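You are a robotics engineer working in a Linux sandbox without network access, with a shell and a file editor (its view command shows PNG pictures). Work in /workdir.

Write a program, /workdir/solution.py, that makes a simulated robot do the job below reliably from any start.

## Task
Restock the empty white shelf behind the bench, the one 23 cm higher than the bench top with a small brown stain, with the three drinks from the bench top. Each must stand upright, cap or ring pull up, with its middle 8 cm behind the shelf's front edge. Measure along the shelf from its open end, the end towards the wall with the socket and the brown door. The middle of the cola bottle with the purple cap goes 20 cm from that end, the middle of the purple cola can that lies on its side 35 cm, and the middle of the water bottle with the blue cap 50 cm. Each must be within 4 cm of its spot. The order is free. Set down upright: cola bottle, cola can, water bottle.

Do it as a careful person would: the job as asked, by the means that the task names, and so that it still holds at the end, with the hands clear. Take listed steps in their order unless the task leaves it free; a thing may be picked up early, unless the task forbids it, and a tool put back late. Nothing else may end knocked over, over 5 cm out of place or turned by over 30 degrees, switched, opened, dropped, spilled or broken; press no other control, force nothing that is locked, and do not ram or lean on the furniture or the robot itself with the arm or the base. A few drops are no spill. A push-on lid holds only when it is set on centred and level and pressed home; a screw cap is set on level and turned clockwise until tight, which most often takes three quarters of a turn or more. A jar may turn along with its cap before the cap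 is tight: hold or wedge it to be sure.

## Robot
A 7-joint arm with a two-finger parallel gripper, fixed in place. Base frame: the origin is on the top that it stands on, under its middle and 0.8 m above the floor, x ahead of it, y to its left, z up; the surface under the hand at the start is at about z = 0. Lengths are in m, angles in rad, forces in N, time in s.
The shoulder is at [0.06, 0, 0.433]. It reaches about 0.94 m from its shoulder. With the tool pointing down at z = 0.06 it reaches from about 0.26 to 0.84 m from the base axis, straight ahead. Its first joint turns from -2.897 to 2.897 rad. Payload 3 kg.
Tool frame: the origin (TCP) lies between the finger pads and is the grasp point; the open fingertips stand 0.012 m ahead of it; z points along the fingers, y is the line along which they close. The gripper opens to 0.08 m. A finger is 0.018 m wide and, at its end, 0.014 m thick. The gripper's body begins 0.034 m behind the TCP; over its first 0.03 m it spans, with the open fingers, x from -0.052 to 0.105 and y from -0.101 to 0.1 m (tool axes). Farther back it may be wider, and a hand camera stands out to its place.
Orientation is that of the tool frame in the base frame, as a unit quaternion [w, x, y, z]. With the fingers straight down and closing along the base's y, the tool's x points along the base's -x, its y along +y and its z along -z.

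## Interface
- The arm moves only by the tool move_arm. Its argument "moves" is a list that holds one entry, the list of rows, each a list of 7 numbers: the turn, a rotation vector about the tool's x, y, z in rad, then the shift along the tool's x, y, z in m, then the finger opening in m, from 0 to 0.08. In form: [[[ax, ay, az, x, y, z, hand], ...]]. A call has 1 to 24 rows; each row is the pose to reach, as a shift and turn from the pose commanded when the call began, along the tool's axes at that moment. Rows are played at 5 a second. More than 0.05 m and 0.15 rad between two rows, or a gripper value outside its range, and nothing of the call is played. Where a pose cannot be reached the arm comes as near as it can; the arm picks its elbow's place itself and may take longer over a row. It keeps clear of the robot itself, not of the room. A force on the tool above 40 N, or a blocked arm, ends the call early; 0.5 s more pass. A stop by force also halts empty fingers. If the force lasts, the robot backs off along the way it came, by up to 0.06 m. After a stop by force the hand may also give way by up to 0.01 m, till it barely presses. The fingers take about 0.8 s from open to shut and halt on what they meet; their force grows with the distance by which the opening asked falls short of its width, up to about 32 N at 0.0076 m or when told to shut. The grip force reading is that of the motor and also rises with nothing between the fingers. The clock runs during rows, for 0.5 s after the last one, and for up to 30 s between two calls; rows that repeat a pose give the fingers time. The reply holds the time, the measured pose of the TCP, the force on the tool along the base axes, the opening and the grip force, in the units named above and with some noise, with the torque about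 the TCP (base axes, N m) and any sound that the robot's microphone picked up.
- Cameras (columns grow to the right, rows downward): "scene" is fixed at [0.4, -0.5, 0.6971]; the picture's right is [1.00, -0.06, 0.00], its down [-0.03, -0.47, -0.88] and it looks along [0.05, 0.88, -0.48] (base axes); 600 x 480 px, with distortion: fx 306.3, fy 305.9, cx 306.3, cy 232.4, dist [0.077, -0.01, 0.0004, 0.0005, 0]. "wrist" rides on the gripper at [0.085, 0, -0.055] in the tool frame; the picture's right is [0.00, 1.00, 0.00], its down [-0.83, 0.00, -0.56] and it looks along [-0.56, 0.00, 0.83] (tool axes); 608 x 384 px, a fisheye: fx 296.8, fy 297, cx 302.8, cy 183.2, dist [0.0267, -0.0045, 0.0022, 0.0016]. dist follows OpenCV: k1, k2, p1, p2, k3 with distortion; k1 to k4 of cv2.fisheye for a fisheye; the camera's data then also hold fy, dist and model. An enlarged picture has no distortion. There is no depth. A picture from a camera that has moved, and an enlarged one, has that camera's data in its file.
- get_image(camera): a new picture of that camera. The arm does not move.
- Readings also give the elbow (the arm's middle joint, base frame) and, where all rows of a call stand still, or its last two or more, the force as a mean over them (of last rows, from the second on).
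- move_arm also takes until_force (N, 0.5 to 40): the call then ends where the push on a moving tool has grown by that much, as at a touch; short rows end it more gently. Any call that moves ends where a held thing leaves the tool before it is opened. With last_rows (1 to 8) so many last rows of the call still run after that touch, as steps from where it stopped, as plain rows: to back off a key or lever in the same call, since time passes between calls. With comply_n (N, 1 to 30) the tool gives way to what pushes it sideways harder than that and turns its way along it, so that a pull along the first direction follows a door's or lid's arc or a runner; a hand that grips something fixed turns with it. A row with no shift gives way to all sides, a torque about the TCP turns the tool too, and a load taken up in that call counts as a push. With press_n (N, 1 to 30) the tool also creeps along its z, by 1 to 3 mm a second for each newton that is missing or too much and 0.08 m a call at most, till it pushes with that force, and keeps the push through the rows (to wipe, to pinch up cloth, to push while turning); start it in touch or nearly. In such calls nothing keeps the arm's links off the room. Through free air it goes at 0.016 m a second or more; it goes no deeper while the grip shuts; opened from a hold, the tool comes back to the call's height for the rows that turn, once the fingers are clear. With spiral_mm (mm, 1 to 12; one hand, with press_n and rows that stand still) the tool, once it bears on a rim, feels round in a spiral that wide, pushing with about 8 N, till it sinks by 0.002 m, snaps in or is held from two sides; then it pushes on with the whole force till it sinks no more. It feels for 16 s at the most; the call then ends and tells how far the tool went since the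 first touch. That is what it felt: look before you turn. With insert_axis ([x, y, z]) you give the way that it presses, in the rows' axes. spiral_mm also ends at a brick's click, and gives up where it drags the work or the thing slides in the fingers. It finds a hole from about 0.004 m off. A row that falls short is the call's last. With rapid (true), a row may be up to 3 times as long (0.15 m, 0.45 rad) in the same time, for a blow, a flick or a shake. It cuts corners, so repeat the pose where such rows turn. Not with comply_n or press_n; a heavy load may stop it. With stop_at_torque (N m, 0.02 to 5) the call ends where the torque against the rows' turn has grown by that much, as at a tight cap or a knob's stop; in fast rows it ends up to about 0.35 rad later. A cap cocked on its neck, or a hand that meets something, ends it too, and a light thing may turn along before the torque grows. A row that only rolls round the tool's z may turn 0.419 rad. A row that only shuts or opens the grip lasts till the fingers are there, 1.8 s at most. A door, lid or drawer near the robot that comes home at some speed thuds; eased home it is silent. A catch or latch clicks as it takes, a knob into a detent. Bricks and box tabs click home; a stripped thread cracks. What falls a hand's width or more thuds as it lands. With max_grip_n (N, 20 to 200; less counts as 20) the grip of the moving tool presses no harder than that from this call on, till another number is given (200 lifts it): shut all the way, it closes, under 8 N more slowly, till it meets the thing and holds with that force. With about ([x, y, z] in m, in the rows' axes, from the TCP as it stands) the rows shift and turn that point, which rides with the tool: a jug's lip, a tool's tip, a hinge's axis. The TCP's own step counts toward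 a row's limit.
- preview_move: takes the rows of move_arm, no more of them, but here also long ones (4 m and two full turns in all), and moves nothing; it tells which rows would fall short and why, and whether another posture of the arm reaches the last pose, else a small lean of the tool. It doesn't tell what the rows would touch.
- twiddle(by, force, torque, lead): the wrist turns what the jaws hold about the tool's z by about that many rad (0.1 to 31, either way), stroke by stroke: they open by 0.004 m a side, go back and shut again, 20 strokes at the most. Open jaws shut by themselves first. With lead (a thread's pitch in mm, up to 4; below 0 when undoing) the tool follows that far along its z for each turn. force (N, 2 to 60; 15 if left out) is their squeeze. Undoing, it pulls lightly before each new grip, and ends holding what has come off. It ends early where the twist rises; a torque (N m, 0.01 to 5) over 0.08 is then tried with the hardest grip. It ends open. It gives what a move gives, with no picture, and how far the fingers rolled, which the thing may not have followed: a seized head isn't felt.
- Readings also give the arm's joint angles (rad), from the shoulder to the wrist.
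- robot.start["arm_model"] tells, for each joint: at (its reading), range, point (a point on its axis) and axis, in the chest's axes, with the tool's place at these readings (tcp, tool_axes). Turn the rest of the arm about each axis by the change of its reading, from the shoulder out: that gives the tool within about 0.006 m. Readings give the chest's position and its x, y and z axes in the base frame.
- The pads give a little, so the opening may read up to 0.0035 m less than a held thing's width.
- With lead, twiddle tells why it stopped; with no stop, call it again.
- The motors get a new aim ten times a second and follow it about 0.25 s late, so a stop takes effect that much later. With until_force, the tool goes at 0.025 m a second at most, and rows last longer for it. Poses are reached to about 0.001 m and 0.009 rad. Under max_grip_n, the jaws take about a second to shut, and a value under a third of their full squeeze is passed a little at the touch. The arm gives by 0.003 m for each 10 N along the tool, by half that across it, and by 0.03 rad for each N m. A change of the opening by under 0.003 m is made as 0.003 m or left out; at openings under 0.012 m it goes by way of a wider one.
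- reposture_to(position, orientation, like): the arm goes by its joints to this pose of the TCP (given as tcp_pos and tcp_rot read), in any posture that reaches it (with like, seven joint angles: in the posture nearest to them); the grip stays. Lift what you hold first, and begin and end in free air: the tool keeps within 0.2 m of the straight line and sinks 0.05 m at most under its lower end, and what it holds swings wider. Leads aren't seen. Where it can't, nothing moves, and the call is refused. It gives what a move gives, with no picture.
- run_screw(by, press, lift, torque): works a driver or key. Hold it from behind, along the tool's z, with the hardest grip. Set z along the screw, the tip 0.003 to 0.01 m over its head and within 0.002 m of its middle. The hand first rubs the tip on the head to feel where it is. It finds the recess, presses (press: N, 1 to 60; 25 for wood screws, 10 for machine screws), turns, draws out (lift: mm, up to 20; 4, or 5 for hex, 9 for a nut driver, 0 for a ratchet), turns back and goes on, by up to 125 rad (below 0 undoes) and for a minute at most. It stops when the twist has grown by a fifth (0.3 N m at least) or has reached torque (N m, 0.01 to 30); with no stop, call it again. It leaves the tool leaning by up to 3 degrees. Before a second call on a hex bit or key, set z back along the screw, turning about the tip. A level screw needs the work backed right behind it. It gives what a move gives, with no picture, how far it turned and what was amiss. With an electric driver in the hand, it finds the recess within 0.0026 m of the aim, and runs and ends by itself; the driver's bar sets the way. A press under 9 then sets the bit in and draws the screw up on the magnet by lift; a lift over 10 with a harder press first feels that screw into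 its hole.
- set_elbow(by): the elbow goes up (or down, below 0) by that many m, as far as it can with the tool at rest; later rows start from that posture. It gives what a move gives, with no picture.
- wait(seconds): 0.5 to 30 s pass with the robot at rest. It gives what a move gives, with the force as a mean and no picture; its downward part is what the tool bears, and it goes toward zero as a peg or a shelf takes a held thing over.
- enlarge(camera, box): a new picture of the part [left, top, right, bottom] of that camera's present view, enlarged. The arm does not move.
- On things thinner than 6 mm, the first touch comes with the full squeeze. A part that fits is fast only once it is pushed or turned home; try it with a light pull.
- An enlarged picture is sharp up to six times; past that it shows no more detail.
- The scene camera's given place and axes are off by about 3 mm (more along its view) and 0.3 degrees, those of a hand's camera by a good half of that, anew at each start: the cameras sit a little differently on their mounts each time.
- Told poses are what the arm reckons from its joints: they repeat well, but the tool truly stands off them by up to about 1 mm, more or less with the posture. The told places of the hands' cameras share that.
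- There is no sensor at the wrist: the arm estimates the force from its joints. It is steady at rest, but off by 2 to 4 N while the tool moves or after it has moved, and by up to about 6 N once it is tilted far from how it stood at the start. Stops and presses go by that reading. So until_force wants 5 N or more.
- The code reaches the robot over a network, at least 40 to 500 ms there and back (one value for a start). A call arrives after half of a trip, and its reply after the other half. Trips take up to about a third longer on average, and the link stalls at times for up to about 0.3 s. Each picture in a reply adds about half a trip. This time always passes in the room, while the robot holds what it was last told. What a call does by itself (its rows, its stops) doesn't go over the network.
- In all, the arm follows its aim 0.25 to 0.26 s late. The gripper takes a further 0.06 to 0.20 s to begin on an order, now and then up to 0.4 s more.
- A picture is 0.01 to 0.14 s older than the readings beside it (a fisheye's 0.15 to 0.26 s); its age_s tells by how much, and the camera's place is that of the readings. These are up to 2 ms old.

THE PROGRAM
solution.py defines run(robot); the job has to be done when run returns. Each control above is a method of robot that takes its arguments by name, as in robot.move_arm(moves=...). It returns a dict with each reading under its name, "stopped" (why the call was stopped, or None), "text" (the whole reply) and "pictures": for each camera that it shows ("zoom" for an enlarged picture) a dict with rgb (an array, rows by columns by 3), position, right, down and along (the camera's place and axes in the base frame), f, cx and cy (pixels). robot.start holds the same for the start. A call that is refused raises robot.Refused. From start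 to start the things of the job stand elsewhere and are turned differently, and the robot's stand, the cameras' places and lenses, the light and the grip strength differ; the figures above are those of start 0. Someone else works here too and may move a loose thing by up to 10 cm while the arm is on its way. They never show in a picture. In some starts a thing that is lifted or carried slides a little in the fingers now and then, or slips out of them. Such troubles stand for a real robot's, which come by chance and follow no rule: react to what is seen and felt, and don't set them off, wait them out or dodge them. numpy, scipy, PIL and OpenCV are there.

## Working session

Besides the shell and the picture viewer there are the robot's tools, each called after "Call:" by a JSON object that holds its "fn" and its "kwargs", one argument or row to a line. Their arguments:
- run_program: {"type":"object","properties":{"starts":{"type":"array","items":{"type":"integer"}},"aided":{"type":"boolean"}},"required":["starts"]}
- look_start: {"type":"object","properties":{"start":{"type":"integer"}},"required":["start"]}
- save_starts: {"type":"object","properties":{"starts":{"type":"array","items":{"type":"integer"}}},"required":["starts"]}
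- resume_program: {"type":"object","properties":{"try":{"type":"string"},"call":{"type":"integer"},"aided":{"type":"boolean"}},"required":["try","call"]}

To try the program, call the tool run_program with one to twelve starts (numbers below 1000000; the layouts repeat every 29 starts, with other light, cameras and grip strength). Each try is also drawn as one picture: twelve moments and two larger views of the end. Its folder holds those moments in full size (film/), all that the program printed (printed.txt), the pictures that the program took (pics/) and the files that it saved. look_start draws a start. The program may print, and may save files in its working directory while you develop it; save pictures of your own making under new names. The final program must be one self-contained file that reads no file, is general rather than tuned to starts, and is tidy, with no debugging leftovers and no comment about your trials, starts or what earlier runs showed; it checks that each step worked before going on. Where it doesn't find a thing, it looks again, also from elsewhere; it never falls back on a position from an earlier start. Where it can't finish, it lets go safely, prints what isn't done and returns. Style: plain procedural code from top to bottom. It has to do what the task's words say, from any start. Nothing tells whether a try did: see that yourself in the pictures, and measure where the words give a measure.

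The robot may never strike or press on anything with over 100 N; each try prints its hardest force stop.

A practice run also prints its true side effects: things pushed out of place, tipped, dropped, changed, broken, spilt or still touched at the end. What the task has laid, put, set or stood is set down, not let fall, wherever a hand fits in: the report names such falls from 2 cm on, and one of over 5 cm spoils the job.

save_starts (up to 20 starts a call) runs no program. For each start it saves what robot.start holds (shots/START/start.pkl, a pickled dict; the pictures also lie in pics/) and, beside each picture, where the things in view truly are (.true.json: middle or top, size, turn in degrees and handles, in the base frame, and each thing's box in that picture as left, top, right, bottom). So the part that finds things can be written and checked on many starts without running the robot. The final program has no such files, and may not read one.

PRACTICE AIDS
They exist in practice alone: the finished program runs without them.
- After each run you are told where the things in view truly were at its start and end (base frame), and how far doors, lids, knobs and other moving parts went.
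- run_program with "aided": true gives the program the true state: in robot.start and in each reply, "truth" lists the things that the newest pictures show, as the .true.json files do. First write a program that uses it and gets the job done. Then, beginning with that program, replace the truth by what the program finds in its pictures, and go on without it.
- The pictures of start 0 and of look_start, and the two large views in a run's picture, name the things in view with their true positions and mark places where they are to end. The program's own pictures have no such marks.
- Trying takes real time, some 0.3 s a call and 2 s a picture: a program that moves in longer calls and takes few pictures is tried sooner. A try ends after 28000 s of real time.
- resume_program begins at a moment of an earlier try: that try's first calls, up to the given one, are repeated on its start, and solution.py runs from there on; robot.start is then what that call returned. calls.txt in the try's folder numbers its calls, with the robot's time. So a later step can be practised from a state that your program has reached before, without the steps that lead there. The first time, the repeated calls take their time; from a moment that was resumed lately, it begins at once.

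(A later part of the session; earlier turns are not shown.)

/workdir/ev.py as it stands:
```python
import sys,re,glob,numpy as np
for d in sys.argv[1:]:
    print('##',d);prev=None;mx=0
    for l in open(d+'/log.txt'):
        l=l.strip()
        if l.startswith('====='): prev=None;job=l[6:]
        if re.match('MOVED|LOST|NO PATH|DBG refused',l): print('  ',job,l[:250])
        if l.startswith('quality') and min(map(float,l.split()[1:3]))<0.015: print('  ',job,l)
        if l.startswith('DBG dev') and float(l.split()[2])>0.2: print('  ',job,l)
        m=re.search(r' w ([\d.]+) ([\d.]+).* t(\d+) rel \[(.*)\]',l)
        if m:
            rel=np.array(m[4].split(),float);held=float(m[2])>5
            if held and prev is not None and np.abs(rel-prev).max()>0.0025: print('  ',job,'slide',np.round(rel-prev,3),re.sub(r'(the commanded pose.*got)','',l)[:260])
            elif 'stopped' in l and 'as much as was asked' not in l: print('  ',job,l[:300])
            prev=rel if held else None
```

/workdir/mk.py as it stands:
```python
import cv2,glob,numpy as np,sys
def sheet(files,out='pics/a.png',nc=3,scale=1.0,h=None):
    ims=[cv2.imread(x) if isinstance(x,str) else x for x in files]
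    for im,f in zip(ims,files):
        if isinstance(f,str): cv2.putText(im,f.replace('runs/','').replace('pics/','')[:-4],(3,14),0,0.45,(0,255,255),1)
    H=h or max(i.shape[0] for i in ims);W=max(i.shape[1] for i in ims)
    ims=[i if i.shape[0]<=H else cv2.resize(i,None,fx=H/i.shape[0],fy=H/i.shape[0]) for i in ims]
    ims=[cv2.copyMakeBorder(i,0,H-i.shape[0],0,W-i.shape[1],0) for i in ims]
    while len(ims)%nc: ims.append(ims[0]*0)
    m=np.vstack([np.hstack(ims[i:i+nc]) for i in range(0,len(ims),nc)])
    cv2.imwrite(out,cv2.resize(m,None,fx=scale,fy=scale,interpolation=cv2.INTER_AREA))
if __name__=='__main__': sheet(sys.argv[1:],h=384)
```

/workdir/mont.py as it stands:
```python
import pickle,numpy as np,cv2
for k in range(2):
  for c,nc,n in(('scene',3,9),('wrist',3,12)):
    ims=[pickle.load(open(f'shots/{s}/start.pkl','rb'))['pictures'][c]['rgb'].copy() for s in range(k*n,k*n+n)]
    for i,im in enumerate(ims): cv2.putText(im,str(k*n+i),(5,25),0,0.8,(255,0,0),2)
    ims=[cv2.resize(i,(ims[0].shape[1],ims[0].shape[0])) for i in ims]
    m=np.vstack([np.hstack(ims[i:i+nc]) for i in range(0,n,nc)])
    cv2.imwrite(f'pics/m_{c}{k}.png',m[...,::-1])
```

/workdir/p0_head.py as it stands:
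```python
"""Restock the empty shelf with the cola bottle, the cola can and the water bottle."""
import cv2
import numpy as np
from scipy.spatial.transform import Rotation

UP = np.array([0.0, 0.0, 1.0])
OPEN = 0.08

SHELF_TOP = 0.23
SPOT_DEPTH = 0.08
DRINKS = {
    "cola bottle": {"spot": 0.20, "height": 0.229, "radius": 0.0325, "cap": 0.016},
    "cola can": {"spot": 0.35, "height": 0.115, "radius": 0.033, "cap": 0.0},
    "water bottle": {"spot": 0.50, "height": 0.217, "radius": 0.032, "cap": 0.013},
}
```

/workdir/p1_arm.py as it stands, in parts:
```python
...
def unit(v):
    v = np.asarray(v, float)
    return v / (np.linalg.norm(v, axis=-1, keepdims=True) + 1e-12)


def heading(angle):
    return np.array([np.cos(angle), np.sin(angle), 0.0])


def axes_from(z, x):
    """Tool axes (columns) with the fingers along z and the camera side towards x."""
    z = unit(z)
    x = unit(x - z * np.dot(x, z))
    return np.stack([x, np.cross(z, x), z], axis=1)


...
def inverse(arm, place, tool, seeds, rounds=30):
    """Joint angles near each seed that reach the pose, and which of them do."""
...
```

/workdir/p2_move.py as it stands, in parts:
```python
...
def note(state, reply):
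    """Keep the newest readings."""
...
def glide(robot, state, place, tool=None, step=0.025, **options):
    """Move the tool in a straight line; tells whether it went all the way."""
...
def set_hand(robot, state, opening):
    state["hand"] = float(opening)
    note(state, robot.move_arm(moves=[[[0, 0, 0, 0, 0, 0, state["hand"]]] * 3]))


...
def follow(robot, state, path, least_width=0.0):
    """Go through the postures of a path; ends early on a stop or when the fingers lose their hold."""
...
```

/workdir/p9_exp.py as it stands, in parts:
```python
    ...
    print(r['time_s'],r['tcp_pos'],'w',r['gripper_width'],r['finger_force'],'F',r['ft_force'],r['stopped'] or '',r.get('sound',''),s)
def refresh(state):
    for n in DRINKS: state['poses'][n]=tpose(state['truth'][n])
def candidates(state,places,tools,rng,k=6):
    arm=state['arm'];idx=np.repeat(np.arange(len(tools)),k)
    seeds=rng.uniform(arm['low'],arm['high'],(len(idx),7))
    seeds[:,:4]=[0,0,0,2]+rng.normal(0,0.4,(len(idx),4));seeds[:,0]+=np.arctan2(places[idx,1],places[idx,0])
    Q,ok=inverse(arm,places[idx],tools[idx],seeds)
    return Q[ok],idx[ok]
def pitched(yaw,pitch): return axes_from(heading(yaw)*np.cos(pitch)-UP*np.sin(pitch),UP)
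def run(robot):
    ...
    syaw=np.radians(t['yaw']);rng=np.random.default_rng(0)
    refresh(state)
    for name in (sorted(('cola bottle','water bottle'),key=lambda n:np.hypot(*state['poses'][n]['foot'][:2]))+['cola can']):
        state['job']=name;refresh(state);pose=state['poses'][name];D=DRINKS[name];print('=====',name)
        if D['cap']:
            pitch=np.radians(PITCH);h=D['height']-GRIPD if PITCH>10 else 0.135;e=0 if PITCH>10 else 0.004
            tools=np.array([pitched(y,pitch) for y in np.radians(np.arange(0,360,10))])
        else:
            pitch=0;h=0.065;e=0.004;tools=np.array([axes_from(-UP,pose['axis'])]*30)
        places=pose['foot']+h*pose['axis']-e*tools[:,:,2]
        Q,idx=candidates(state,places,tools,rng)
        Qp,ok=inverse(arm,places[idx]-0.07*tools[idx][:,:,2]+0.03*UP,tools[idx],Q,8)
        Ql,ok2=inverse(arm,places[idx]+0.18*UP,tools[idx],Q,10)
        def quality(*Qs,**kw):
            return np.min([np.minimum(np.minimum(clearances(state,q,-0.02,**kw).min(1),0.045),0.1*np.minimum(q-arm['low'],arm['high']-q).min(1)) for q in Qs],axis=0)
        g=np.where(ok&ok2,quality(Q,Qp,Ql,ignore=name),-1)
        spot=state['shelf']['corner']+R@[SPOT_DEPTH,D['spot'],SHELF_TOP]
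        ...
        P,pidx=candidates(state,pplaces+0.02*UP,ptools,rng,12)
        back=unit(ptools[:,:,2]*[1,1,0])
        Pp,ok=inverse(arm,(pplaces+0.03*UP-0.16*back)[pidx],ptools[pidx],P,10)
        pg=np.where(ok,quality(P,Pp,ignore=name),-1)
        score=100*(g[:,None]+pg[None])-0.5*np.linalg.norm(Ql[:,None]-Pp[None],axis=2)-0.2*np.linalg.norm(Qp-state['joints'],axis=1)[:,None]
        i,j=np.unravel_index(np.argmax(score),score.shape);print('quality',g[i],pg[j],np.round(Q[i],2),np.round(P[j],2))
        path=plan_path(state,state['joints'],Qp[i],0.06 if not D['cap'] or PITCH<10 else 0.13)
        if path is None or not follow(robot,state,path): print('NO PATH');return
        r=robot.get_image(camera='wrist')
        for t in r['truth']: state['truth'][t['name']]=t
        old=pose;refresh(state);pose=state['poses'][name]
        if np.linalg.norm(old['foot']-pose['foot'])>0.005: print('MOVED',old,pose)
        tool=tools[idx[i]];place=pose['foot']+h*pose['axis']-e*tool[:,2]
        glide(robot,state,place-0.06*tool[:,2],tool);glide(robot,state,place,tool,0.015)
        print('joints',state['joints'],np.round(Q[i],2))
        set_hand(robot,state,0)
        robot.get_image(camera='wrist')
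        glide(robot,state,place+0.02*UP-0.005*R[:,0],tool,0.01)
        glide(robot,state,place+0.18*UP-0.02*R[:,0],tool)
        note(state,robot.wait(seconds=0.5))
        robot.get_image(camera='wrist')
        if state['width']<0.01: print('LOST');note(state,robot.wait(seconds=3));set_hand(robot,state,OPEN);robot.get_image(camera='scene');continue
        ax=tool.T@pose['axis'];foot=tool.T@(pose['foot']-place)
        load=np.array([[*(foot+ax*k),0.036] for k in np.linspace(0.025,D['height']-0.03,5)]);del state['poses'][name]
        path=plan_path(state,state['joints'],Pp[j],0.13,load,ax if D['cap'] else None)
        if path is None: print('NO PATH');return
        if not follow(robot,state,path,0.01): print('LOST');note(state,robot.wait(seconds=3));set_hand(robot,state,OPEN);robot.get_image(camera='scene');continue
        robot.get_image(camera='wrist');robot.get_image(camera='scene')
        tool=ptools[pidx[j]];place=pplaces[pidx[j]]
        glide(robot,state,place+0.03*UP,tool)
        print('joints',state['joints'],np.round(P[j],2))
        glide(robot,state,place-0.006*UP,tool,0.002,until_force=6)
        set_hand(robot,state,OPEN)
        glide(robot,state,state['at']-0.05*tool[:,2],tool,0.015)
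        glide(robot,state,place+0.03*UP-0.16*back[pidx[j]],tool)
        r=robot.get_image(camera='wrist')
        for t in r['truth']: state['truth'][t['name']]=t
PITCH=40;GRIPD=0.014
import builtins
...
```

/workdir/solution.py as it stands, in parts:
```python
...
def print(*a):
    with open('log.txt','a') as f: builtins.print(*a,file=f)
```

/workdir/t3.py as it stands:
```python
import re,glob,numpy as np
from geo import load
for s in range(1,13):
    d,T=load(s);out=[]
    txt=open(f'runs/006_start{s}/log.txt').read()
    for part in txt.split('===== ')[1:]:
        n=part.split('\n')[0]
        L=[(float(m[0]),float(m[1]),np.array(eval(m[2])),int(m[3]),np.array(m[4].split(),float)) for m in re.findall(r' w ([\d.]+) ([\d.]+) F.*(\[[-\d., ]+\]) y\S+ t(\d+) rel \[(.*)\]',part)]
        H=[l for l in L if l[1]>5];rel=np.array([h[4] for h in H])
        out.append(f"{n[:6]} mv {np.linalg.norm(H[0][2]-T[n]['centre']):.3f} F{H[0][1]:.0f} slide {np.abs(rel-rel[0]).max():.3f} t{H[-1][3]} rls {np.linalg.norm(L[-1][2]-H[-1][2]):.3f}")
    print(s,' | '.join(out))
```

```bash
cd /workdir; python3 - <<'E'
s=open('p9_exp.py').read()
s=s.replace("    refresh(state)\n    for name in (sorted","""    refresh(state)
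    sh=arm['point'][1]*[1,1,0]
    az=[-35,10,55]
    if state['at'][1]>0.1: az=az[::-1]
    for a in az:
        d=heading(np.radians(a));tool=axes_from(-UP+0.1*d,-d)
        q,ok=inverse(arm,sh+0.30*d+0.63*UP,tool,[[np.radians(a),-0.4,0,2,0,1.4,0]])
        follow(robot,state,q);snap(robot,state,'survey')
    for name in (sorted""")
s=s.replace("r=robot.get_image(camera='wrist')","r=snap(robot,state,'look')").replace("robot.get_image(camera='wrist');robot.get_image(camera='scene')","snap(robot,state,'held')").replace("        robot.get_image(camera='wrist')\n        glide(robot,state,place+0.02","        glide(robot,state,place+0.02").replace("        robot.get_image(camera='wrist')\n","")
s=s.replace("h=0.065;e=0.004","h=0.062;e=0.001")
s=s.replace("        set_hand(robot,state,OPEN)\n        glide(robot,state,state['at']-0.05","""        if ZOOM and D['cap']:
            from_=robot.start['pictures']['scene'];v=state['at']-from_['position'];u=from_['cx']+from_['f']*(v@from_['right'])/(v@from_['along']);w=from_['cy']+from_['f']*(v@from_['down'])/(v@from_['along'])
            try: robot.enlarge(camera='scene',box=[int(u-40),int(w-30),int(u+40),int(w+50)])
            except robot.Refused: pass
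        w0=state['width']
        note(state,robot.move_arm(moves=[[[0,0,0,0,0,0,float(min(OPEN,w0+k))] for k in (0.0,0.0035,0.007,0.012)]]))
        set_hand(robot,state,OPEN)
        glide(robot,state,state['at']-0.05""")
s=s.replace("        old=pose;refresh","        if not D['cap']: snap(robot,state,'zoom',[200,20,410,300])\n        old=pose;refresh")
s=s.replace("PITCH=40;","""import pickle
def snap(robot,state,tag,box=None):
    r=robot.get_image(camera='wrist') if box is None else robot.enlarge(camera='wrist',box=box)
    state['n']=state.get('n',0)+1
    pickle.dump({'pic':list(r['pictures'].values())[0],'truth':r.get('truth'),'at':state['at'],'tool':state['tool'],'width':state['width'],'job':state.get('job')},open(f"s{state['n']:02d}_{tag}.pkl",'wb'))
    return r
ZOOM=True
PITCH=40;""")
open('p9_exp.py','w').write(s)
E
cat p0_head.py p1_arm.py p2_move.py p9_exp.py > solution.py; python3 -c "import solution"
```

```text
(no output)
```

Call:
{"fn": "run_program", "kwargs": {
  "starts": [13,14,16,17,19,20,22,24,25,27,33,34],
  "aided": true
}}

```text
start 13: the program ran to its end; ended at 105 s after 68 calls; force stops 0; side effects: none; picture: runs/007_start13/film.png
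truly, at the start (base frame, m): cola bottle middle [0.57, 0.288, 0.113], turned 27.0 degrees; bench rack drinks shelf top [0.812, 0.28, 0.23], turned 0.0 degrees; cola can middle [0.355, 0.507, 0.033], turned 0.0 degrees; water bottle middle [0.268, 0.337, 0.107], turned 64.0 degrees; spray bottle trigger middle [0.535, -0.253, 0.225], turned to -0.0 degrees (shut 0.0, open 20.0); spray bottle middle [0.535, -0.29, 0.135], turned -90.0 degrees
truly, at the end (base frame, m): cola bottle middle [0.699, -0.119, 0.343], turned 22.0 degrees; bench rack drinks shelf top [0.812, 0.28, 0.23], turned 0.0 degrees; cola can middle [0.7, 0.03, 0.288], turned -97.0 degrees; water bottle middle [0.699, 0.181, 0.337], turned 88.0 degrees; ring pull middle [0.699, 0.03, 0.344], turned to -0.0 degrees (shut 0.0, open 100.0); lid middle [0.699, 0.181, 0.44], turned 88.0 degrees; bottle cap middle [0.699, -0.119, 0.451], turned 22.0 degrees; spray bottle trigger middle [0.535, -0.253, 0.225], turned to -0.0 degrees (shut 0.0, open 20.0); kitchen scale middle [0.48, -0.06, 0.009], turned -90.0 degrees; spray bottle middle [0.535, -0.29, 0.135], turned -90.0 degrees; tasting cup middle [0.22, -0.03, 0.056], turned 0.0 degrees
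truly, parts that move: spray bottle trigger turns from 0 (shut) to 20 (open) degrees: -0 at the start, -0 to -0 on the way, -0 at the end; ring pull turns from 0 (shut) to 100 (open) degrees: -0 at the start, -0 to -0 on the way, -0 at the end

start 14: the program ran to its end; ended at 109 s after 68 calls; force stops 0; side effects: none; picture: runs/007_start14/film.png
truly, at the start (base frame, m): cola bottle middle [0.328, 0.243, 0.113], turned -75.0 degrees; bench rack drinks shelf top [0.812, 0.28, 0.23], turned 0.0 degrees; cola can middle [0.355, 0.507, 0.033], turned 0.0 degrees; water bottle middle [0.581, 0.493, 0.107], turned 83.0 degrees; bottle cap middle [0.328, 0.243, 0.221], turned -75.0 degrees
truly, at the end (base frame, m): cola bottle middle [0.7, -0.125, 0.343], turned -33.0 degrees; bench rack drinks shelf top [0.812, 0.28, 0.23], turned 0.0 degrees; cola can middle [0.701, 0.03, 0.288], turned -96.0 degrees; water bottle middle [0.698, 0.182, 0.337], turned 77.0 degrees; ring pull middle [0.7, 0.03, 0.344], turned to -0.0 degrees (shut 0.0, open 100.0); lid middle [0.698, 0.182, 0.44], turned 77.0 degrees; bottle cap middle [0.7, -0.125, 0.451], turned -33.0 degrees; spray bottle trigger middle [0.535, -0.253, 0.225], turned to -0.0 degrees (shut 0.0, open 20.0); kitchen scale middle [0.48, -0.06, 0.009], turned -90.0 degrees; spray bottle middle [0.535, -0.29, 0.135], turned -90.0 degrees; tasting cup middle [0.22, -0.03, 0.056], turned 0.0 degrees; rubber stamp middle [0.33, -0.17, 0.039], turned -90.0 degrees
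truly, parts that move: spray bottle trigger turns from 0 (shut) to 20 (open) degrees: -0 at the start, -0 to -0 on the way, -0 at the end; kitchen scale tare button slides from 0 (shut) to 2 (open) mm: -0 at the start, -0 to -0 on the way, -0 at the end; ring pull turns from 0 (shut) to 100 (open) degrees: -0 at the start, -0 to -0 on the way, -0 at the end

start 16: the program ran to its end; ended at 105 s after 67 calls; force stops 0; side effects: none; picture: runs/007_start16/film.png
truly, at the start (base frame, m): cola bottle middle [0.387, 0.442, 0.113], turned -175.0 degrees; bench rack drinks shelf top [0.812, 0.33, 0.23], turned 0.0 degrees; cola can middle [0.355, 0.557, 0.033], turned 0.0 degrees; water bottle middle [0.462, 0.176, 0.107], turned 152.0 degrees; bottle cap middle [0.387, 0.442, 0.221], turned -175.0 degrees; lid middle [0.462, 0.176, 0.21], turned 152.0 degrees
truly, at the end (base frame, m): cola bottle middle [0.698, -0.07, 0.343], turned 160.0 degrees; bench rack drinks shelf top [0.812, 0.33, 0.23], turned 0.0 degrees; cola can middle [0.706, 0.078, 0.288], turned -91.0 degrees; water bottle middle [0.702, 0.23, 0.337], turned -163.0 degrees; ring pull middle [0.705, 0.078, 0.344], turned to -0.0 degrees (shut 0.0, open 100.0); lid middle [0.702, 0.23, 0.44], turned -163.0 degrees; bottle cap middle [0.698, -0.07, 0.451], turned 160.0 degrees; spray bottle trigger middle [0.535, -0.203, 0.225], turned to -0.0 degrees (shut 0.0, open 20.0); kitchen scale middle [0.48, -0.01, 0.009], turned -90.0 degrees; spray bottle middle [0.535, -0.24, 0.135], turned -90.0 degrees; rubber stamp middle [0.33, -0.12, 0.039], turned -90.0 degrees; tasting cup middle [0.22, 0.02, 0.056], turned 0.0 degrees
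truly, parts that move: spray bottle trigger turns from 0 (shut) to 20 (open) degrees: -0 at the start, -0 to -0 on the way, -0 at the end; kitchen scale tare button slides from 0 (shut) to 2 (open) mm: -0 at the start, -0 to -0 on the way, -0 at the end; ink pad lid turns from 0 (shut) to 180 (open) degrees: 180 at the start, 180 to 180 on the way, 180 at the end; ring pull turns from 0 (shut) to 100 (open) degrees: -0 at the start, -0 to -0 on the way, -0 at the end

start 17: the program ran to its end; ended at 111 s after 68 calls; force stops 0; side effects: none; picture: runs/007_start17/film.png
truly, at the start (base frame, m): cola bottle middle [0.294, 0.147, 0.113], turned 9.0 degrees; bench rack drinks shelf top [0.812, 0.33, 0.23], turned 0.0 degrees; cola can middle [0.355, 0.557, 0.033], turned 0.0 degrees; water bottle middle [0.355, 0.245, 0.107], turned -132.0 degrees; spray bottle trigger middle [0.535, -0.203, 0.225], turned to -0.0 degrees (shut 0.0, open 20.0); bottle cap middle [0.294, 0.147, 0.221], turned 9.0 degrees; lid middle [0.355, 0.245, 0.21], turned -132.0 degrees
truly, at the end (base frame, m): cola bottle middle [0.7, -0.076, 0.343], turned -140.0 degrees; bench rack drinks shelf top [0.812, 0.33, 0.23], turned 0.0 degrees; cola can middle [0.7, 0.08, 0.288], turned -93.0 degrees; water bottle middle [0.699, 0.226, 0.337], turned -85.0 degrees; ring pull middle [0.7, 0.08, 0.344], turned to -0.0 degrees (shut 0.0, open 100.0); lid middle [0.699, 0.226, 0.44], turned -85.0 degrees; bottle cap middle [0.7, -0.076, 0.451], turned -140.0 degrees; spray bottle trigger middle [0.535, -0.203, 0.225], turned to -0.0 degrees (shut 0.0, open 20.0); kitchen scale middle [0.48, -0.01, 0.009], turned -90.0 degrees; spray bottle middle [0.535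, -0.24, 0.135], turned -90.0 degrees; tasting cup middle [0.22, 0.02, 0.056], turned 0.0 degrees
truly, parts that move: spray bottle trigger turns from 0 (shut) to 20 (open) degrees: -0 at the start, -0 to -0 on the way, -0 at the end; kitchen scale tare button slides from 0 (shut) to 2 (open) mm: -0 at the start, -0 to -0 on the way, -0 at the end; ink pad lid turns from 0 (shut) to 180 (open) degrees: 180 at the start, 180 to 180 on the way, 180 at the end; ring pull turns from 0 (shut) to 100 (open) degrees: -0 at the start, -0 to -0 on the way, -0 at the end

start 19: the program ran to its end; ended at 122 s after 70 calls; force stops 0; side effects: none; picture: runs/007_start19/film.png
truly, at the start (base frame, m): cola bottle middle [0.381, 0.08, 0.113], turned -110.0 degrees; bench rack drinks shelf top [0.812, 0.28, 0.23], turned 0.0 degrees; cola can middle [0.355, 0.507, 0.033], turned 0.0 degrees; water bottle middle [0.365, 0.192, 0.107], turned -15.0 degrees; lid middle [0.365, 0.192, 0.21], turned -15.0 degrees; bottle cap middle [0.381, 0.08, 0.221], turned -111.0 degrees
truly, at the end (base frame, m): cola bottle middle [0.699, -0.12, 0.343], turned 105.0 degrees; bench rack drinks shelf top [0.812, 0.28, 0.23], turned 0.0 degrees; cola can middle [0.701, 0.03, 0.288], turned -92.0 degrees; water bottle middle [0.698, 0.18, 0.337], turned 50.0 degrees; ring pull middle [0.701, 0.03, 0.344], turned to -0.0 degrees (shut 0.0, open 100.0); lid middle [0.698, 0.18, 0.44], turned 50.0 degrees; bottle cap middle [0.699, -0.12, 0.451], turned 105.0 degrees; spray bottle trigger middle [0.535, -0.253, 0.225], turned to -0.0 degrees (shut 0.0, open 20.0); kitchen scale middle [0.48, -0.06, 0.009], turned -90.0 degrees; kitchen scale tare button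 middle [0.394, -0.115, 0.019], slid to -0.0 (shut 0.0, open 0.002); spray bottle middle [0.535, -0.29, 0.135], turned -90.0 degrees; rubber stamp middle [0.33, -0.17, 0.039], turned -90.0 degrees; tasting cup middle [0.22, -0.03, 0.056], turned 0.0 degrees
truly, parts that move: spray bottle trigger turns from 0 (shut) to 20 (open) degrees: -0 at the start, -0 to -0 on the way, -0 at the end; kitchen scale tare button slides from 0 (shut) to 2 (open) mm: -0 at the start, -0 to -0 on the way, -0 at the end; ink pad lid turns from 0 (shut) to 180 (open) degrees: 180 at the start, 180 to 180 on the way, 180 at the end; ring pull turns from 0 (shut) to 100 (open) degrees: -0 at the start, -0 to -0 on the way, -0 at the end

start 20: the program ran to its end; ended at 93 s after 67 calls; force stops 0; side effects: none; picture: runs/007_start20/film.png
truly, at the start (base frame, m): cola bottle middle [0.292, 0.158, 0.113], turned -177.0 degrees; bench rack drinks shelf top [0.812, 0.33, 0.23], turned 0.0 degrees; cola can middle [0.355, 0.557, 0.033], turned 0.0 degrees; water bottle middle [0.291, 0.436, 0.107], turned -67.0 degrees; bottle cap middle [0.292, 0.158, 0.221], turned -177.0 degrees; lid middle [0.291, 0.436, 0.21], turned -67.0 degrees
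truly, at the end (base frame, m): cola bottle middle [0.699, -0.069, 0.343], turned -77.0 degrees; bench rack drinks shelf top [0.812, 0.33, 0.23], turned 0.0 degrees; cola can middle [0.704, 0.08, 0.288], turned -91.0 degrees; water bottle middle [0.699, 0.232, 0.337], turned -82.0 degrees; ring pull middle [0.704, 0.08, 0.344], turned to -0.0 degrees (shut 0.0, open 100.0); lid middle [0.699, 0.232, 0.44], turned -82.0 degrees; bottle cap middle [0.699, -0.069, 0.451], turned -77.0 degrees; spray bottle trigger middle [0.535, -0.203, 0.225], turned to -0.0 degrees (shut 0.0, open 20.0); kitchen scale middle [0.48, -0.01, 0.009], turned -90.0 degrees; spray bottle middle [0.535, -0.24, 0.135], turned -90.0 degrees; rubber stamp middle [0.33, -0.12, 0.039], turned -90.0 degrees; tasting cup middle [0.22, 0.02, 0.056], turned 0.0 degrees
truly, parts that move: spray bottle trigger turns from 0 (shut) to 20 (open) degrees: -0 at the start, -0 to -0 on the way, -0 at the end; kitchen scale tare button slides from 0 (shut) to 2 (open) mm: -0 at the start, -0 to -0 on the way, -0 at the end; ink pad lid turns from 0 (shut) to 180 (open) degrees: 180 at the start, 180 to 180 on the way, 180 at the end; ring pull turns from 0 (shut) to 100 (open) degrees: -0 at the start, -0 to -0 on the way, -0 at the end

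start 22: the program ran to its end; ended at 109 s after 67 calls; force stops 0; side effects: none; picture: runs/007_start22/film.png
truly, at the start (base frame, m): cola bottle middle [0.399, 0.332, 0.113], turned -56.0 degrees; bench rack drinks shelf top [0.812, 0.28, 0.23], turned 0.0 degrees; cola can middle [0.355, 0.507, 0.033], turned 0.0 degrees; water bottle middle [0.493, 0.205, 0.107], turned -130.0 degrees; bottle cap middle [0.399, 0.332, 0.221], turned -56.0 degrees; lid middle [0.493, 0.205, 0.21], turned -130.0 degrees
truly, at the end (base frame, m): cola bottle middle [0.7, -0.12, 0.343], turned -52.0 degrees; bench rack drinks shelf top [0.812, 0.28, 0.23], turned 0.0 degrees; cola can middle [0.701, 0.031, 0.288], turned -96.0 degrees; water bottle middle [0.699, 0.183, 0.337], turned -95.0 degrees; ring pull middle [0.7, 0.031, 0.344], turned to -0.0 degrees (shut 0.0, open 100.0); lid middle [0.699, 0.183, 0.44], turned -95.0 degrees; bottle cap middle [0.7, -0.12, 0.451], turned -52.0 degrees; spray bottle trigger middle [0.535, -0.253, 0.225], turned to -0.0 degrees (shut 0.0, open 20.0); kitchen scale middle [0.48, -0.06, 0.009], turned -90.0 degrees; spray bottle middle [0.535, -0.29, 0.135], turned -90.0 degrees; tasting cup middle [0.22, -0.03, 0.056], turned 0.0 degrees; rubber stamp middle [0.33, -0.17, 0.039], turned -90.0 degrees
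truly, parts that move: spray bottle trigger turns from 0 (shut) to 20 (open) degrees: -0 at the start, -0 to -0 on the way, -0 at the end; kitchen scale tare button slides from 0 (shut) to 2 (open) mm: -0 at the start, -0 to -0 on the way, -0 at the end; ring pull turns from 0 (shut) to 100 (open) degrees: -0 at the start, -0 to -0 on the way, -0 at the end

start 24: the program ran to its end; ended at 116 s after 69 calls; force stops 0; side effects: none; picture: runs/007_start24/film.png
truly, at the start (base frame, m): cola bottle middle [0.385, -0.091, 0.113], turned 172.0 degrees; bench rack drinks shelf top [0.808, -0.341, 0.23], turned -45.0 degrees; cola can middle [0.645, 0.143, 0.033], turned -45.0 degrees; water bottle middle [0.618, -0.044, 0.107], turned -2.0 degrees; bottle cap middle [0.385, -0.091, 0.221], turned 172.0 degrees
truly, at the end (base frame, m): cola bottle middle [0.447, -0.545, 0.343], turned -98.0 degrees; bench rack drinks shelf top [0.808, -0.341, 0.23], turned -45.0 degrees; cola can middle [0.551, -0.439, 0.288], turned -137.0 degrees; water bottle middle [0.658, -0.334, 0.337], turned -12.0 degrees; ring pull middle [0.551, -0.439, 0.344], turned to -0.0 degrees (shut 0.0, open 100.0); lid middle [0.658, -0.334, 0.44], turned -12.0 degrees; bottle cap middle [0.447, -0.545, 0.451], turned -98.0 degrees; spray bottle trigger middle [0.235, -0.522, 0.225], turned to -0.0 degrees (shut 0.0, open 20.0); kitchen scale middle [0.332, -0.346, 0.009], turned -135.0 degrees; kitchen scale tare button middle [0.233, -0.325, 0.019], slid to -0.0 (shut 0.0, open 0.002); spray bottle middle [0.209, -0.548, 0.135], turned -135.0 degrees; tasting cup middle [0.176, -0.145, 0.059], turned -45.0 degrees; rubber stamp middle [0.148, -0.318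, 0.039], turned -135.0 degrees
truly, parts that move: kitchen scale tare button slides from 0 (shut) to 2 (open) mm: -0 at the start, -0 to -0 on the way, -0 at the end; spray bottle trigger turns from 0 (shut) to 20 (open) degrees: -0 at the start, -0 to -0 on the way, -0 at the end; ring pull turns from 0 (shut) to 100 (open) degrees: -0 at the start, -0 to -0 on the way, -0 at the end

start 25: the program ran to its end; ended at 107 s after 70 calls; force stops 0; side effects: none; picture: runs/007_start25/film.png
truly, at the start (base frame, m): cola bottle middle [0.257, 0.472, 0.113], turned -69.0 degrees; bench rack drinks shelf top [0.812, 0.33, 0.23], turned 0.0 degrees; cola can middle [0.355, 0.557, 0.033], turned 0.0 degrees; water bottle middle [0.287, 0.31, 0.107], turned -60.0 degrees; bottle cap middle [0.257, 0.472, 0.221], turned -69.0 degrees; lid middle [0.287, 0.31, 0.21], turned -61.0 degrees
truly, at the end (base frame, m): cola bottle middle [0.702, -0.067, 0.343], turned -95.0 degrees; bench rack drinks shelf top [0.812, 0.33, 0.23], turned 0.0 degrees; cola can middle [0.7, 0.08, 0.288], turned -92.0 degrees; water bottle middle [0.699, 0.232, 0.337], turned 104.0 degrees; ring pull middle [0.7, 0.08, 0.344], turned to -0.0 degrees (shut 0.0, open 100.0); lid middle [0.699, 0.232, 0.44], turned 104.0 degrees; bottle cap middle [0.702, -0.067, 0.451], turned -95.0 degrees; spray bottle trigger middle [0.535, -0.203, 0.225], turned to -0.0 degrees (shut 0.0, open 20.0); kitchen scale middle [0.48, -0.01, 0.009], turned -90.0 degrees; kitchen scale tare button middle [0.394, -0.065, 0.019], slid to -0.0 (shut 0.0, open 0.002); spray bottle middle [0.535, -0.24, 0.135], turned -90.0 degrees; rubber stamp middle [0.33, -0.12, 0.039],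 turned -90.0 degrees; tasting cup middle [0.22, 0.02, 0.056], turned 0.0 degrees
truly, parts that move: spray bottle trigger turns from 0 (shut) to 20 (open) degrees: -0 at the start, -0 to -0 on the way, -0 at the end; kitchen scale tare button slides from 0 (shut) to 2 (open) mm: -0 at the start, -0 to -0 on the way, -0 at the end; ring pull turns from 0 (shut) to 100 (open) degrees: -0 at the start, -0 to -0 on the way, -0 at the end

start 27: the program ran to its end; ended at 91 s after 67 calls; force stops 0; side effects: none; picture: runs/007_start27/film.png
truly, at the start (base frame, m): cola bottle middle [0.42, 0.385, 0.113], turned -92.0 degrees; bench rack drinks shelf top [0.812, 0.28, 0.23], turned 0.0 degrees; cola can middle [0.355, 0.507, 0.033], turned 0.0 degrees; water bottle middle [0.548, 0.158, 0.107], turned 17.0 degrees; lid middle [0.548, 0.158, 0.21], turned 17.0 degrees; spray bottle trigger middle [0.535, -0.253, 0.225], turned to -0.0 degrees (shut 0.0, open 20.0)
truly, at the end (base frame, m): cola bottle middle [0.7, -0.12, 0.343], turned -117.0 degrees; bench rack drinks shelf top [0.812, 0.28, 0.23], turned 0.0 degrees; cola can middle [0.702, 0.031, 0.288], turned -96.0 degrees; water bottle middle [0.7, 0.18, 0.337], turned 22.0 degrees; ring pull middle [0.701, 0.031, 0.344], turned to -0.0 degrees (shut 0.0, open 100.0); lid middle [0.7, 0.18, 0.44], turned 22.0 degrees; bottle cap middle [0.7, -0.12, 0.451], turned -117.0 degrees; spray bottle trigger middle [0.535, -0.253, 0.225], turned to -0.0 degrees (shut 0.0, open 20.0); kitchen scale middle [0.48, -0.06, 0.009], turned -90.0 degrees; kitchen scale tare button middle [0.394, -0.115, 0.019], slid to -0.0 (shut 0.0, open 0.002); spray bottle middle [0.535, -0.29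, 0.135], turned -90.0 degrees; tasting cup middle [0.22, -0.03, 0.056], turned 0.0 degrees; rubber stamp middle [0.33, -0.17, 0.039], turned -90.0 degrees
truly, parts that move: spray bottle trigger turns from 0 (shut) to 20 (open) degrees: -0 at the start, -0 to -0 on the way, -0 at the end; kitchen scale tare button slides from 0 (shut) to 2 (open) mm: -0 at the start, -0 to -0 on the way, -0 at the end; ring pull turns from 0 (shut) to 100 (open) degrees: -0 at the start, -0 to -0 on the way, -0 at the end

start 33: the program ran to its end; ended at 100 s after 66 calls; force stops 0; side effects: none; picture: runs/007_start33/film.png
truly, at the start (base frame, m): cola bottle middle [0.424, 0.082, 0.113], turned 102.0 degrees; bench rack drinks shelf top [0.808, -0.341, 0.23], turned -45.0 degrees; cola can middle [0.645, 0.143, 0.033], turned -45.0 degrees; water bottle middle [0.767, 0.031, 0.107], turned 179.0 degrees; bottle cap middle [0.424, 0.082, 0.221], turned 102.0 degrees
truly, at the end (base frame, m): cola bottle middle [0.449, -0.543, 0.343], turned 142.0 degrees; bench rack drinks shelf top [0.808, -0.341, 0.23], turned -45.0 degrees; cola can middle [0.554, -0.438, 0.288], turned -137.0 degrees; water bottle middle [0.657, -0.332, 0.337], turned 154.0 degrees; ring pull middle [0.554, -0.437, 0.344], turned to -0.0 degrees (shut 0.0, open 100.0); lid middle [0.657, -0.332, 0.44], turned 154.0 degrees; bottle cap middle [0.449, -0.543, 0.451], turned 142.0 degrees; spray bottle trigger middle [0.235, -0.522, 0.225], turned to -0.0 degrees (shut 0.0, open 20.0); kitchen scale middle [0.332, -0.346, 0.009], turned -135.0 degrees; kitchen scale tare button middle [0.233, -0.325, 0.019], slid to -0.0 (shut 0.0, open 0.002); spray bottle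 middle [0.209, -0.548, 0.135], turned -135.0 degrees; tasting cup middle [0.176, -0.145, 0.059], turned -45.0 degrees; rubber stamp middle [0.148, -0.318, 0.039], turned -135.0 degrees
truly, parts that move: spray bottle trigger turns from 0 (shut) to 20 (open) degrees: -0 at the start, -0 to -0 on the way, -0 at the end; ring pull turns from 0 (shut) to 100 (open) degrees: -0 at the start, -0 to -0 on the way, -0 at the end; kitchen scale tare button slides from 0 (shut) to 2 (open) mm: -0 at the start, -0 to -0 on the way, -0 at the end

start 34: the program ran to its end; ended at 102 s after 67 calls; force stops 0; side effects: none; picture: runs/007_start34/film.png
truly, at the start (base frame, m): cola bottle middle [0.358, 0.188, 0.113], turned -89.0 degrees; bench rack drinks shelf top [0.878, -0.27, 0.23], turned -45.0 degrees; cola can middle [0.716, 0.214, 0.033], turned -45.0 degrees; water bottle middle [0.728, 0.032, 0.107], turned -44.0 degrees; bottle cap middle [0.358, 0.188, 0.221], turned -89.0 degrees
truly, at the end (base frame, m): cola bottle middle [0.538, -0.456, 0.343], turned -72.0 degrees; bench rack drinks shelf top [0.878, -0.27, 0.23], turned -45.0 degrees; cola can middle [0.622, -0.368, 0.288], turned -136.0 degrees; water bottle middle [0.726, -0.261, 0.337], turned -54.0 degrees; ring pull middle [0.622, -0.367, 0.344], turned to -0.0 degrees (shut 0.0, open 100.0); lid middle [0.726, -0.261, 0.44], turned -54.0 degrees; bottle cap middle [0.538, -0.456, 0.451], turned -72.0 degrees; spray bottle trigger middle [0.305, -0.451, 0.225], turned to -0.0 degrees (shut 0.0, open 20.0); kitchen scale middle [0.403, -0.276, 0.009], turned -135.0 degrees; spray bottle middle [0.279, -0.477, 0.135], turned -135.0 degrees; rubber stamp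 middle [0.219, -0.247, 0.039], turned -135.0 degrees; tasting cup middle [0.24, -0.071, 0.056], turned -45.0 degrees
truly, parts that move: left bench drawer slides from 0 (shut) to 380 (open) mm: 0 at the start, 0 to 0 on the way, 0 at the end; spray bottle trigger turns from 0 (shut) to 20 (open) degrees: -0 at the start, -0 to -0 on the way, -0 at the end; ring pull turns from 0 (shut) to 100 (open) degrees: -0 at the start, -0 to -0 on the way, -0 at the end
```

```bash
cd /workdir; python3 ev.py runs/007_start* | cut -c1-110 | grep -v quality; sed -i "s/for s in range(1,13):/import sys\nfor f in sorted(glob.glob(f'runs\/{sys.argv[1]}_start*')):\n    s=int(f.split('start')[1])/; s/d,T=load(s)/d,T=load(s%29)/; s/f'runs\/006_start{s}\/log.txt'/f+'\/log.txt'/" t3.py; python3 t3.py 007;  sed -n '/===== cola b/,/===== water/p' runs/007_start34/log.txt | grep -v DBG | sed 's/stopped in.*got//' | cut -c1-170 | tail -8; ls runs/007_start34/pics | grep png | tr '\n' ' '; python3 mk.py runs/007_start{34,13,16}/pics/*zoom.png
```

```text
## runs/007_start13
   cola can slide [-0.003 -0.    -0.001] 90.4 [0.5446, 0.0919, 0.3075] w 0.0651 34.7 F [0.1, 1.2, -1.1]   [0.5
## runs/007_start14
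## runs/007_start16
   cola bottle DBG dev 0.25 [ 1.21  0.04 -0.16  2.52 -1.83  0.53 -0.77]
   cola can slide [-0.004  0.001  0.003] 89.1 [0.5135, 0.3075, 0.2376] w 0.0651 33.7 F [5.4, 1.5, -7.9]   [0.5
   cola can slide [-0.004  0.001  0.   ] 95.0 [0.6992, 0.0797, 0.3212] w 0.0651 33.9 F [4.3, -0.5, -6.4]   [0.
## runs/007_start17
## runs/007_start19
## runs/007_start20
   cola can slide [-0.003 -0.     0.003] 76.7 [0.4478, 0.4471, 0.2261] w 0.0651 26.1 F [0.9, -1.3, 0.2]   [0.4
   cola can slide [-0.006  0.     0.   ] 83.7 [0.7, 0.0799, 0.321] w 0.0651 26.5 F [2.6, -1.3, 2.2]   [0.704, 
## runs/007_start22
## runs/007_start24
## runs/007_start25
## runs/007_start27
   cola can slide [-0.006  0.     0.001] 79.1 [0.544, 0.0926, 0.3061] w 0.065 38.3 F [1.9, 4.9, -4.2]   [0.545
## runs/007_start33
## runs/007_start34
   cola can slide [-0.006  0.001  0.   ] 87.9 [0.5488, -0.2231, 0.3149] w 0.0651 27.0 F [2.2, 3.2, -5.3]   [0.
13 water  mv 0.000 F35 slide 0.002 t0 rls 0.000 | cola b mv 0.000 F35 slide 0.002 t0 rls 0.000 | cola c mv 0.001 F35 slide 0.003 t0 rls 0.001
14 cola b mv 0.000 F34 slide 0.001 t0 rls 0.005 | water  mv 0.000 F34 slide 0.001 t1 rls 0.001 | cola c mv 0.001 F34 slide 0.001 t0 rls 0.000
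16 water  mv 0.000 F34 slide 0.001 t0 rls 0.000 | cola b mv 0.001 F34 slide 0.001 t0 rls 0.001 | cola c mv 0.000 F34 slide 0.007 t1 rls 0.001
17 cola b mv 0.000 F33 slide 0.001 t1 rls 0.006 | water  mv 0.000 F33 slide 0.001 t0 rls 0.004 | cola c mv 0.001 F33 slide 0.001 t0 rls 0.000
19 cola b mv 0.000 F44 slide 0.001 t0 rls 0.000 | water  mv 0.000 F44 slide 0.001 t0 rls 0.001 | cola c mv 0.001 F44 slide 0.001 t0 rls 0.000
20 cola b mv 0.000 F26 slide 0.001 t0 rls 0.000 | water  mv 0.000 F26 slide 0.001 t0 rls 0.001 | cola c mv 0.000 F26 slide 0.010 t1 rls 0.001
22 cola b mv 0.000 F40 slide 0.001 t0 rls 0.001 | water  mv 0.000 F40 slide 0.001 t1 rls 0.002 | cola c mv 0.000 F40 slide 0.001 t0 rls 0.000
24 cola b mv 0.000 F28 slide 0.001 t0 rls 0.001 | water  mv 0.000 F28 slide 0.001 t0 rls 0.001 | cola c mv 0.000 F28 slide 0.001 t0 rls 0.000
25 water  mv 0.000 F44 slide 0.002 t0 rls 0.000 | cola b mv 0.000 F44 slide 0.001 t1 rls 0.001 | cola c mv 0.001 F44 slide 0.002 t0 rls 0.000
27 cola b mv 0.000 F38 slide 0.001 t0 rls 0.000 | water  mv 0.000 F38 slide 0.001 t0 rls 0.001 | cola c mv 0.000 F38 slide 0.006 t0 rls 0.001
33 cola b mv 0.000 F39 slide 0.002 t0 rls 0.001 | water  mv 0.001 F38 slide 0.001 t0 rls 0.001 | cola c mv 0.001 F40 slide 0.002 t0 rls 0.000
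34 cola b mv 0.000 F27 slide 0.001 t0 rls 0.028 | water  mv 0.000 F27 slide 0.001 t0 rls 0.000 | cola c mv 0.001 F28 slide 0.005 t0 rls 0.000
26.5 [0.5155, -0.4739, 0.4746] w 0.0302 27.1 F [2.2, 1.5, 0.5]   [0.517, -0.475, 0.372] y-69.0 t0 rel [-0.077 -0.     0.067]
joints [-0.304  0.084 -0.55   2.238 -0.312 -0.044 -2.782] [-0.37  0.1  -0.5   2.24 -0.37 -0.06 -2.72]
30.7 [0.5161, -0.4739, 0.4459] w 0.0302 27.2 F [1.5, 2.6, -0.1]   [0.517, -0.475, 0.343] y-69.0 t0 rel [-0.078  0.     0.067]
33.1 [0.5161, -0.4739, 0.4456] w 0.0426 0.0 F [1.9, 2.5, -0.3]   [0.521, -0.471, 0.343] y-72.0 t0 rel [-0.078 -0.006  0.067]
34.8 [0.5161, -0.4739, 0.4456] w 0.0798 0.0 F [1.9, 2.5, -0.3]   [0.535, -0.459, 0.343] y-72.0 t0 rel [-0.078 -0.024  0.067]
36.3 [0.4917, -0.4446, 0.4775] w 0.0798 0.1 F [2.4, 1.4, -2.8]   [0.538, -0.456, 0.343] y-72.0 t0 rel [-0.078 -0.028  0.116]
38.0 [0.4126, -0.3507, 0.4745] w 0.0798 0.0 F [2.2, 0.1, -3.5]   [0.538, -0.456, 0.343] y-72.0 t0 rel [ 0.002 -0.028  0.208]
===== water bottle
000_scene.png 000_wrist.png 002_wrist.png 004_wrist.png 007_wrist.png 010_wrist.png 022_wrist.png 026_zoom.png 032_wrist.png 036_wrist.png 046_wrist.png 050_zoom.png 056_wrist.png 060_wrist.png 061_zoom.png 075_wrist.png 084_wrist.png 
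```

View /workdir/pics/a.png

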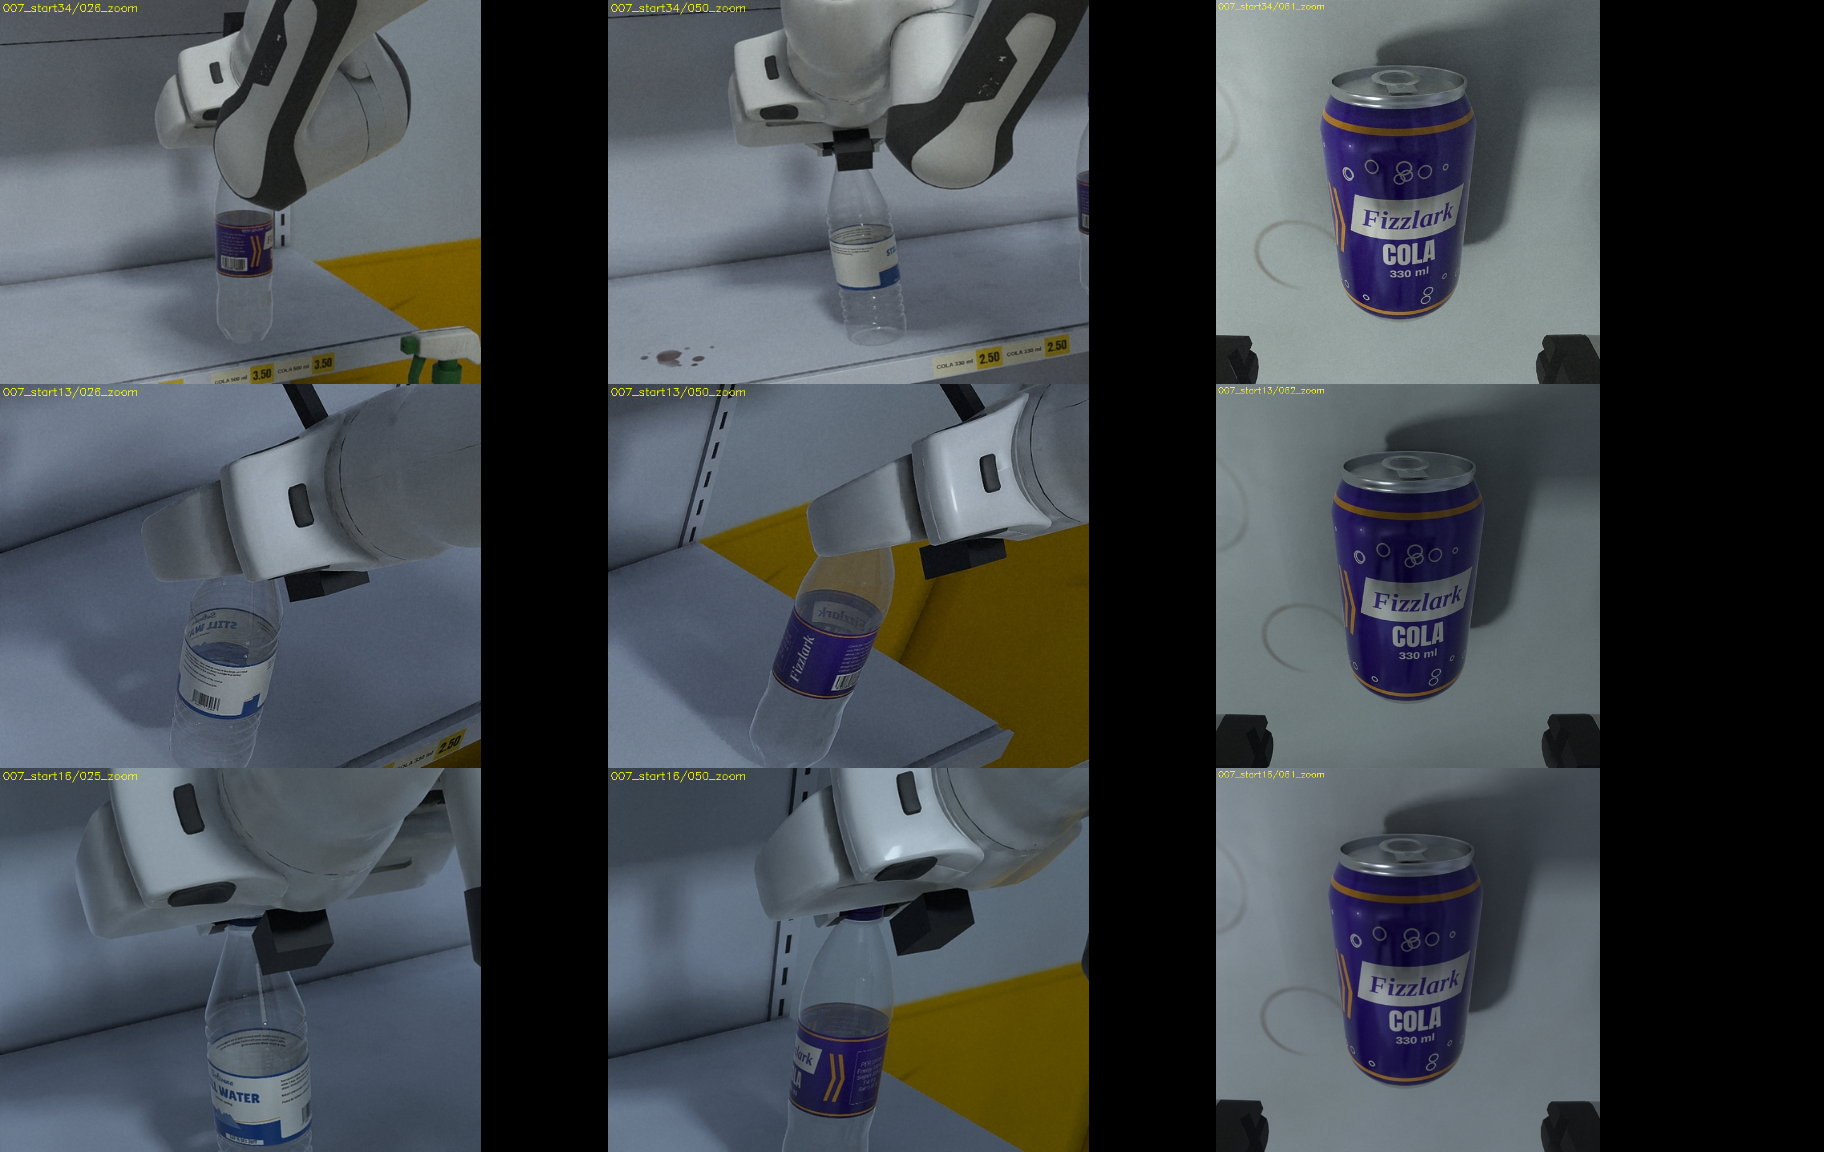

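```bash
cd /workdir; sed -n 22,30p runs/007_start34/calls.txt; cat p0_head.py p1_arm.py p2_move.py > solution.py; cat >> solution.py <<'E'
def log(state,r):
    t=[t for t in r.get('truth',[]) if t['name']=='cola bottle']
    print(r['tcp_pos'],r['gripper_width'],r['finger_force'],r['ft_force'],[(t['centre'],t['tilt'],np.round(state['tool'].T@(np.array(t['centre'])-state['at']),4)) for t in t])
def run(robot):
    state={'hand':0.0};note(state,robot.start)
    robot.enlarge(camera='wrist',box=[200,210,410,380])
    set_hand(robot,state,0.044)
    robot.enlarge(camera='wrist',box=[200,210,410,380])
    set_hand(robot,state,0.08)
    robot.enlarge(camera='wrist',box=[120,210,330,380])
    glide(robot,state,state['at']-0.05*state['tool'][:,2],None,0.015)
    z=unit(state['tool'][:,2]*[1,1,0]);at=state['at']-0.12*z
    glide(robot,state,at)
    t2=axes_from(z+0.0*UP,UP);glide(robot,state,at*[1,1,0]+0.37*UP,t2)
    robot.enlarge(camera='wrist',box=[180,0,400,130])
E
```

```text
22 33.1 s move_arm
23 34.8 s move_arm
24 36.3 s move_arm
25 38.0 s move_arm
26 38.1 s get_image
27 41.3 s reposture_to
28 42.3 s reposture_to
29 42.5 s get_image
30 44.5 s move_arm
```

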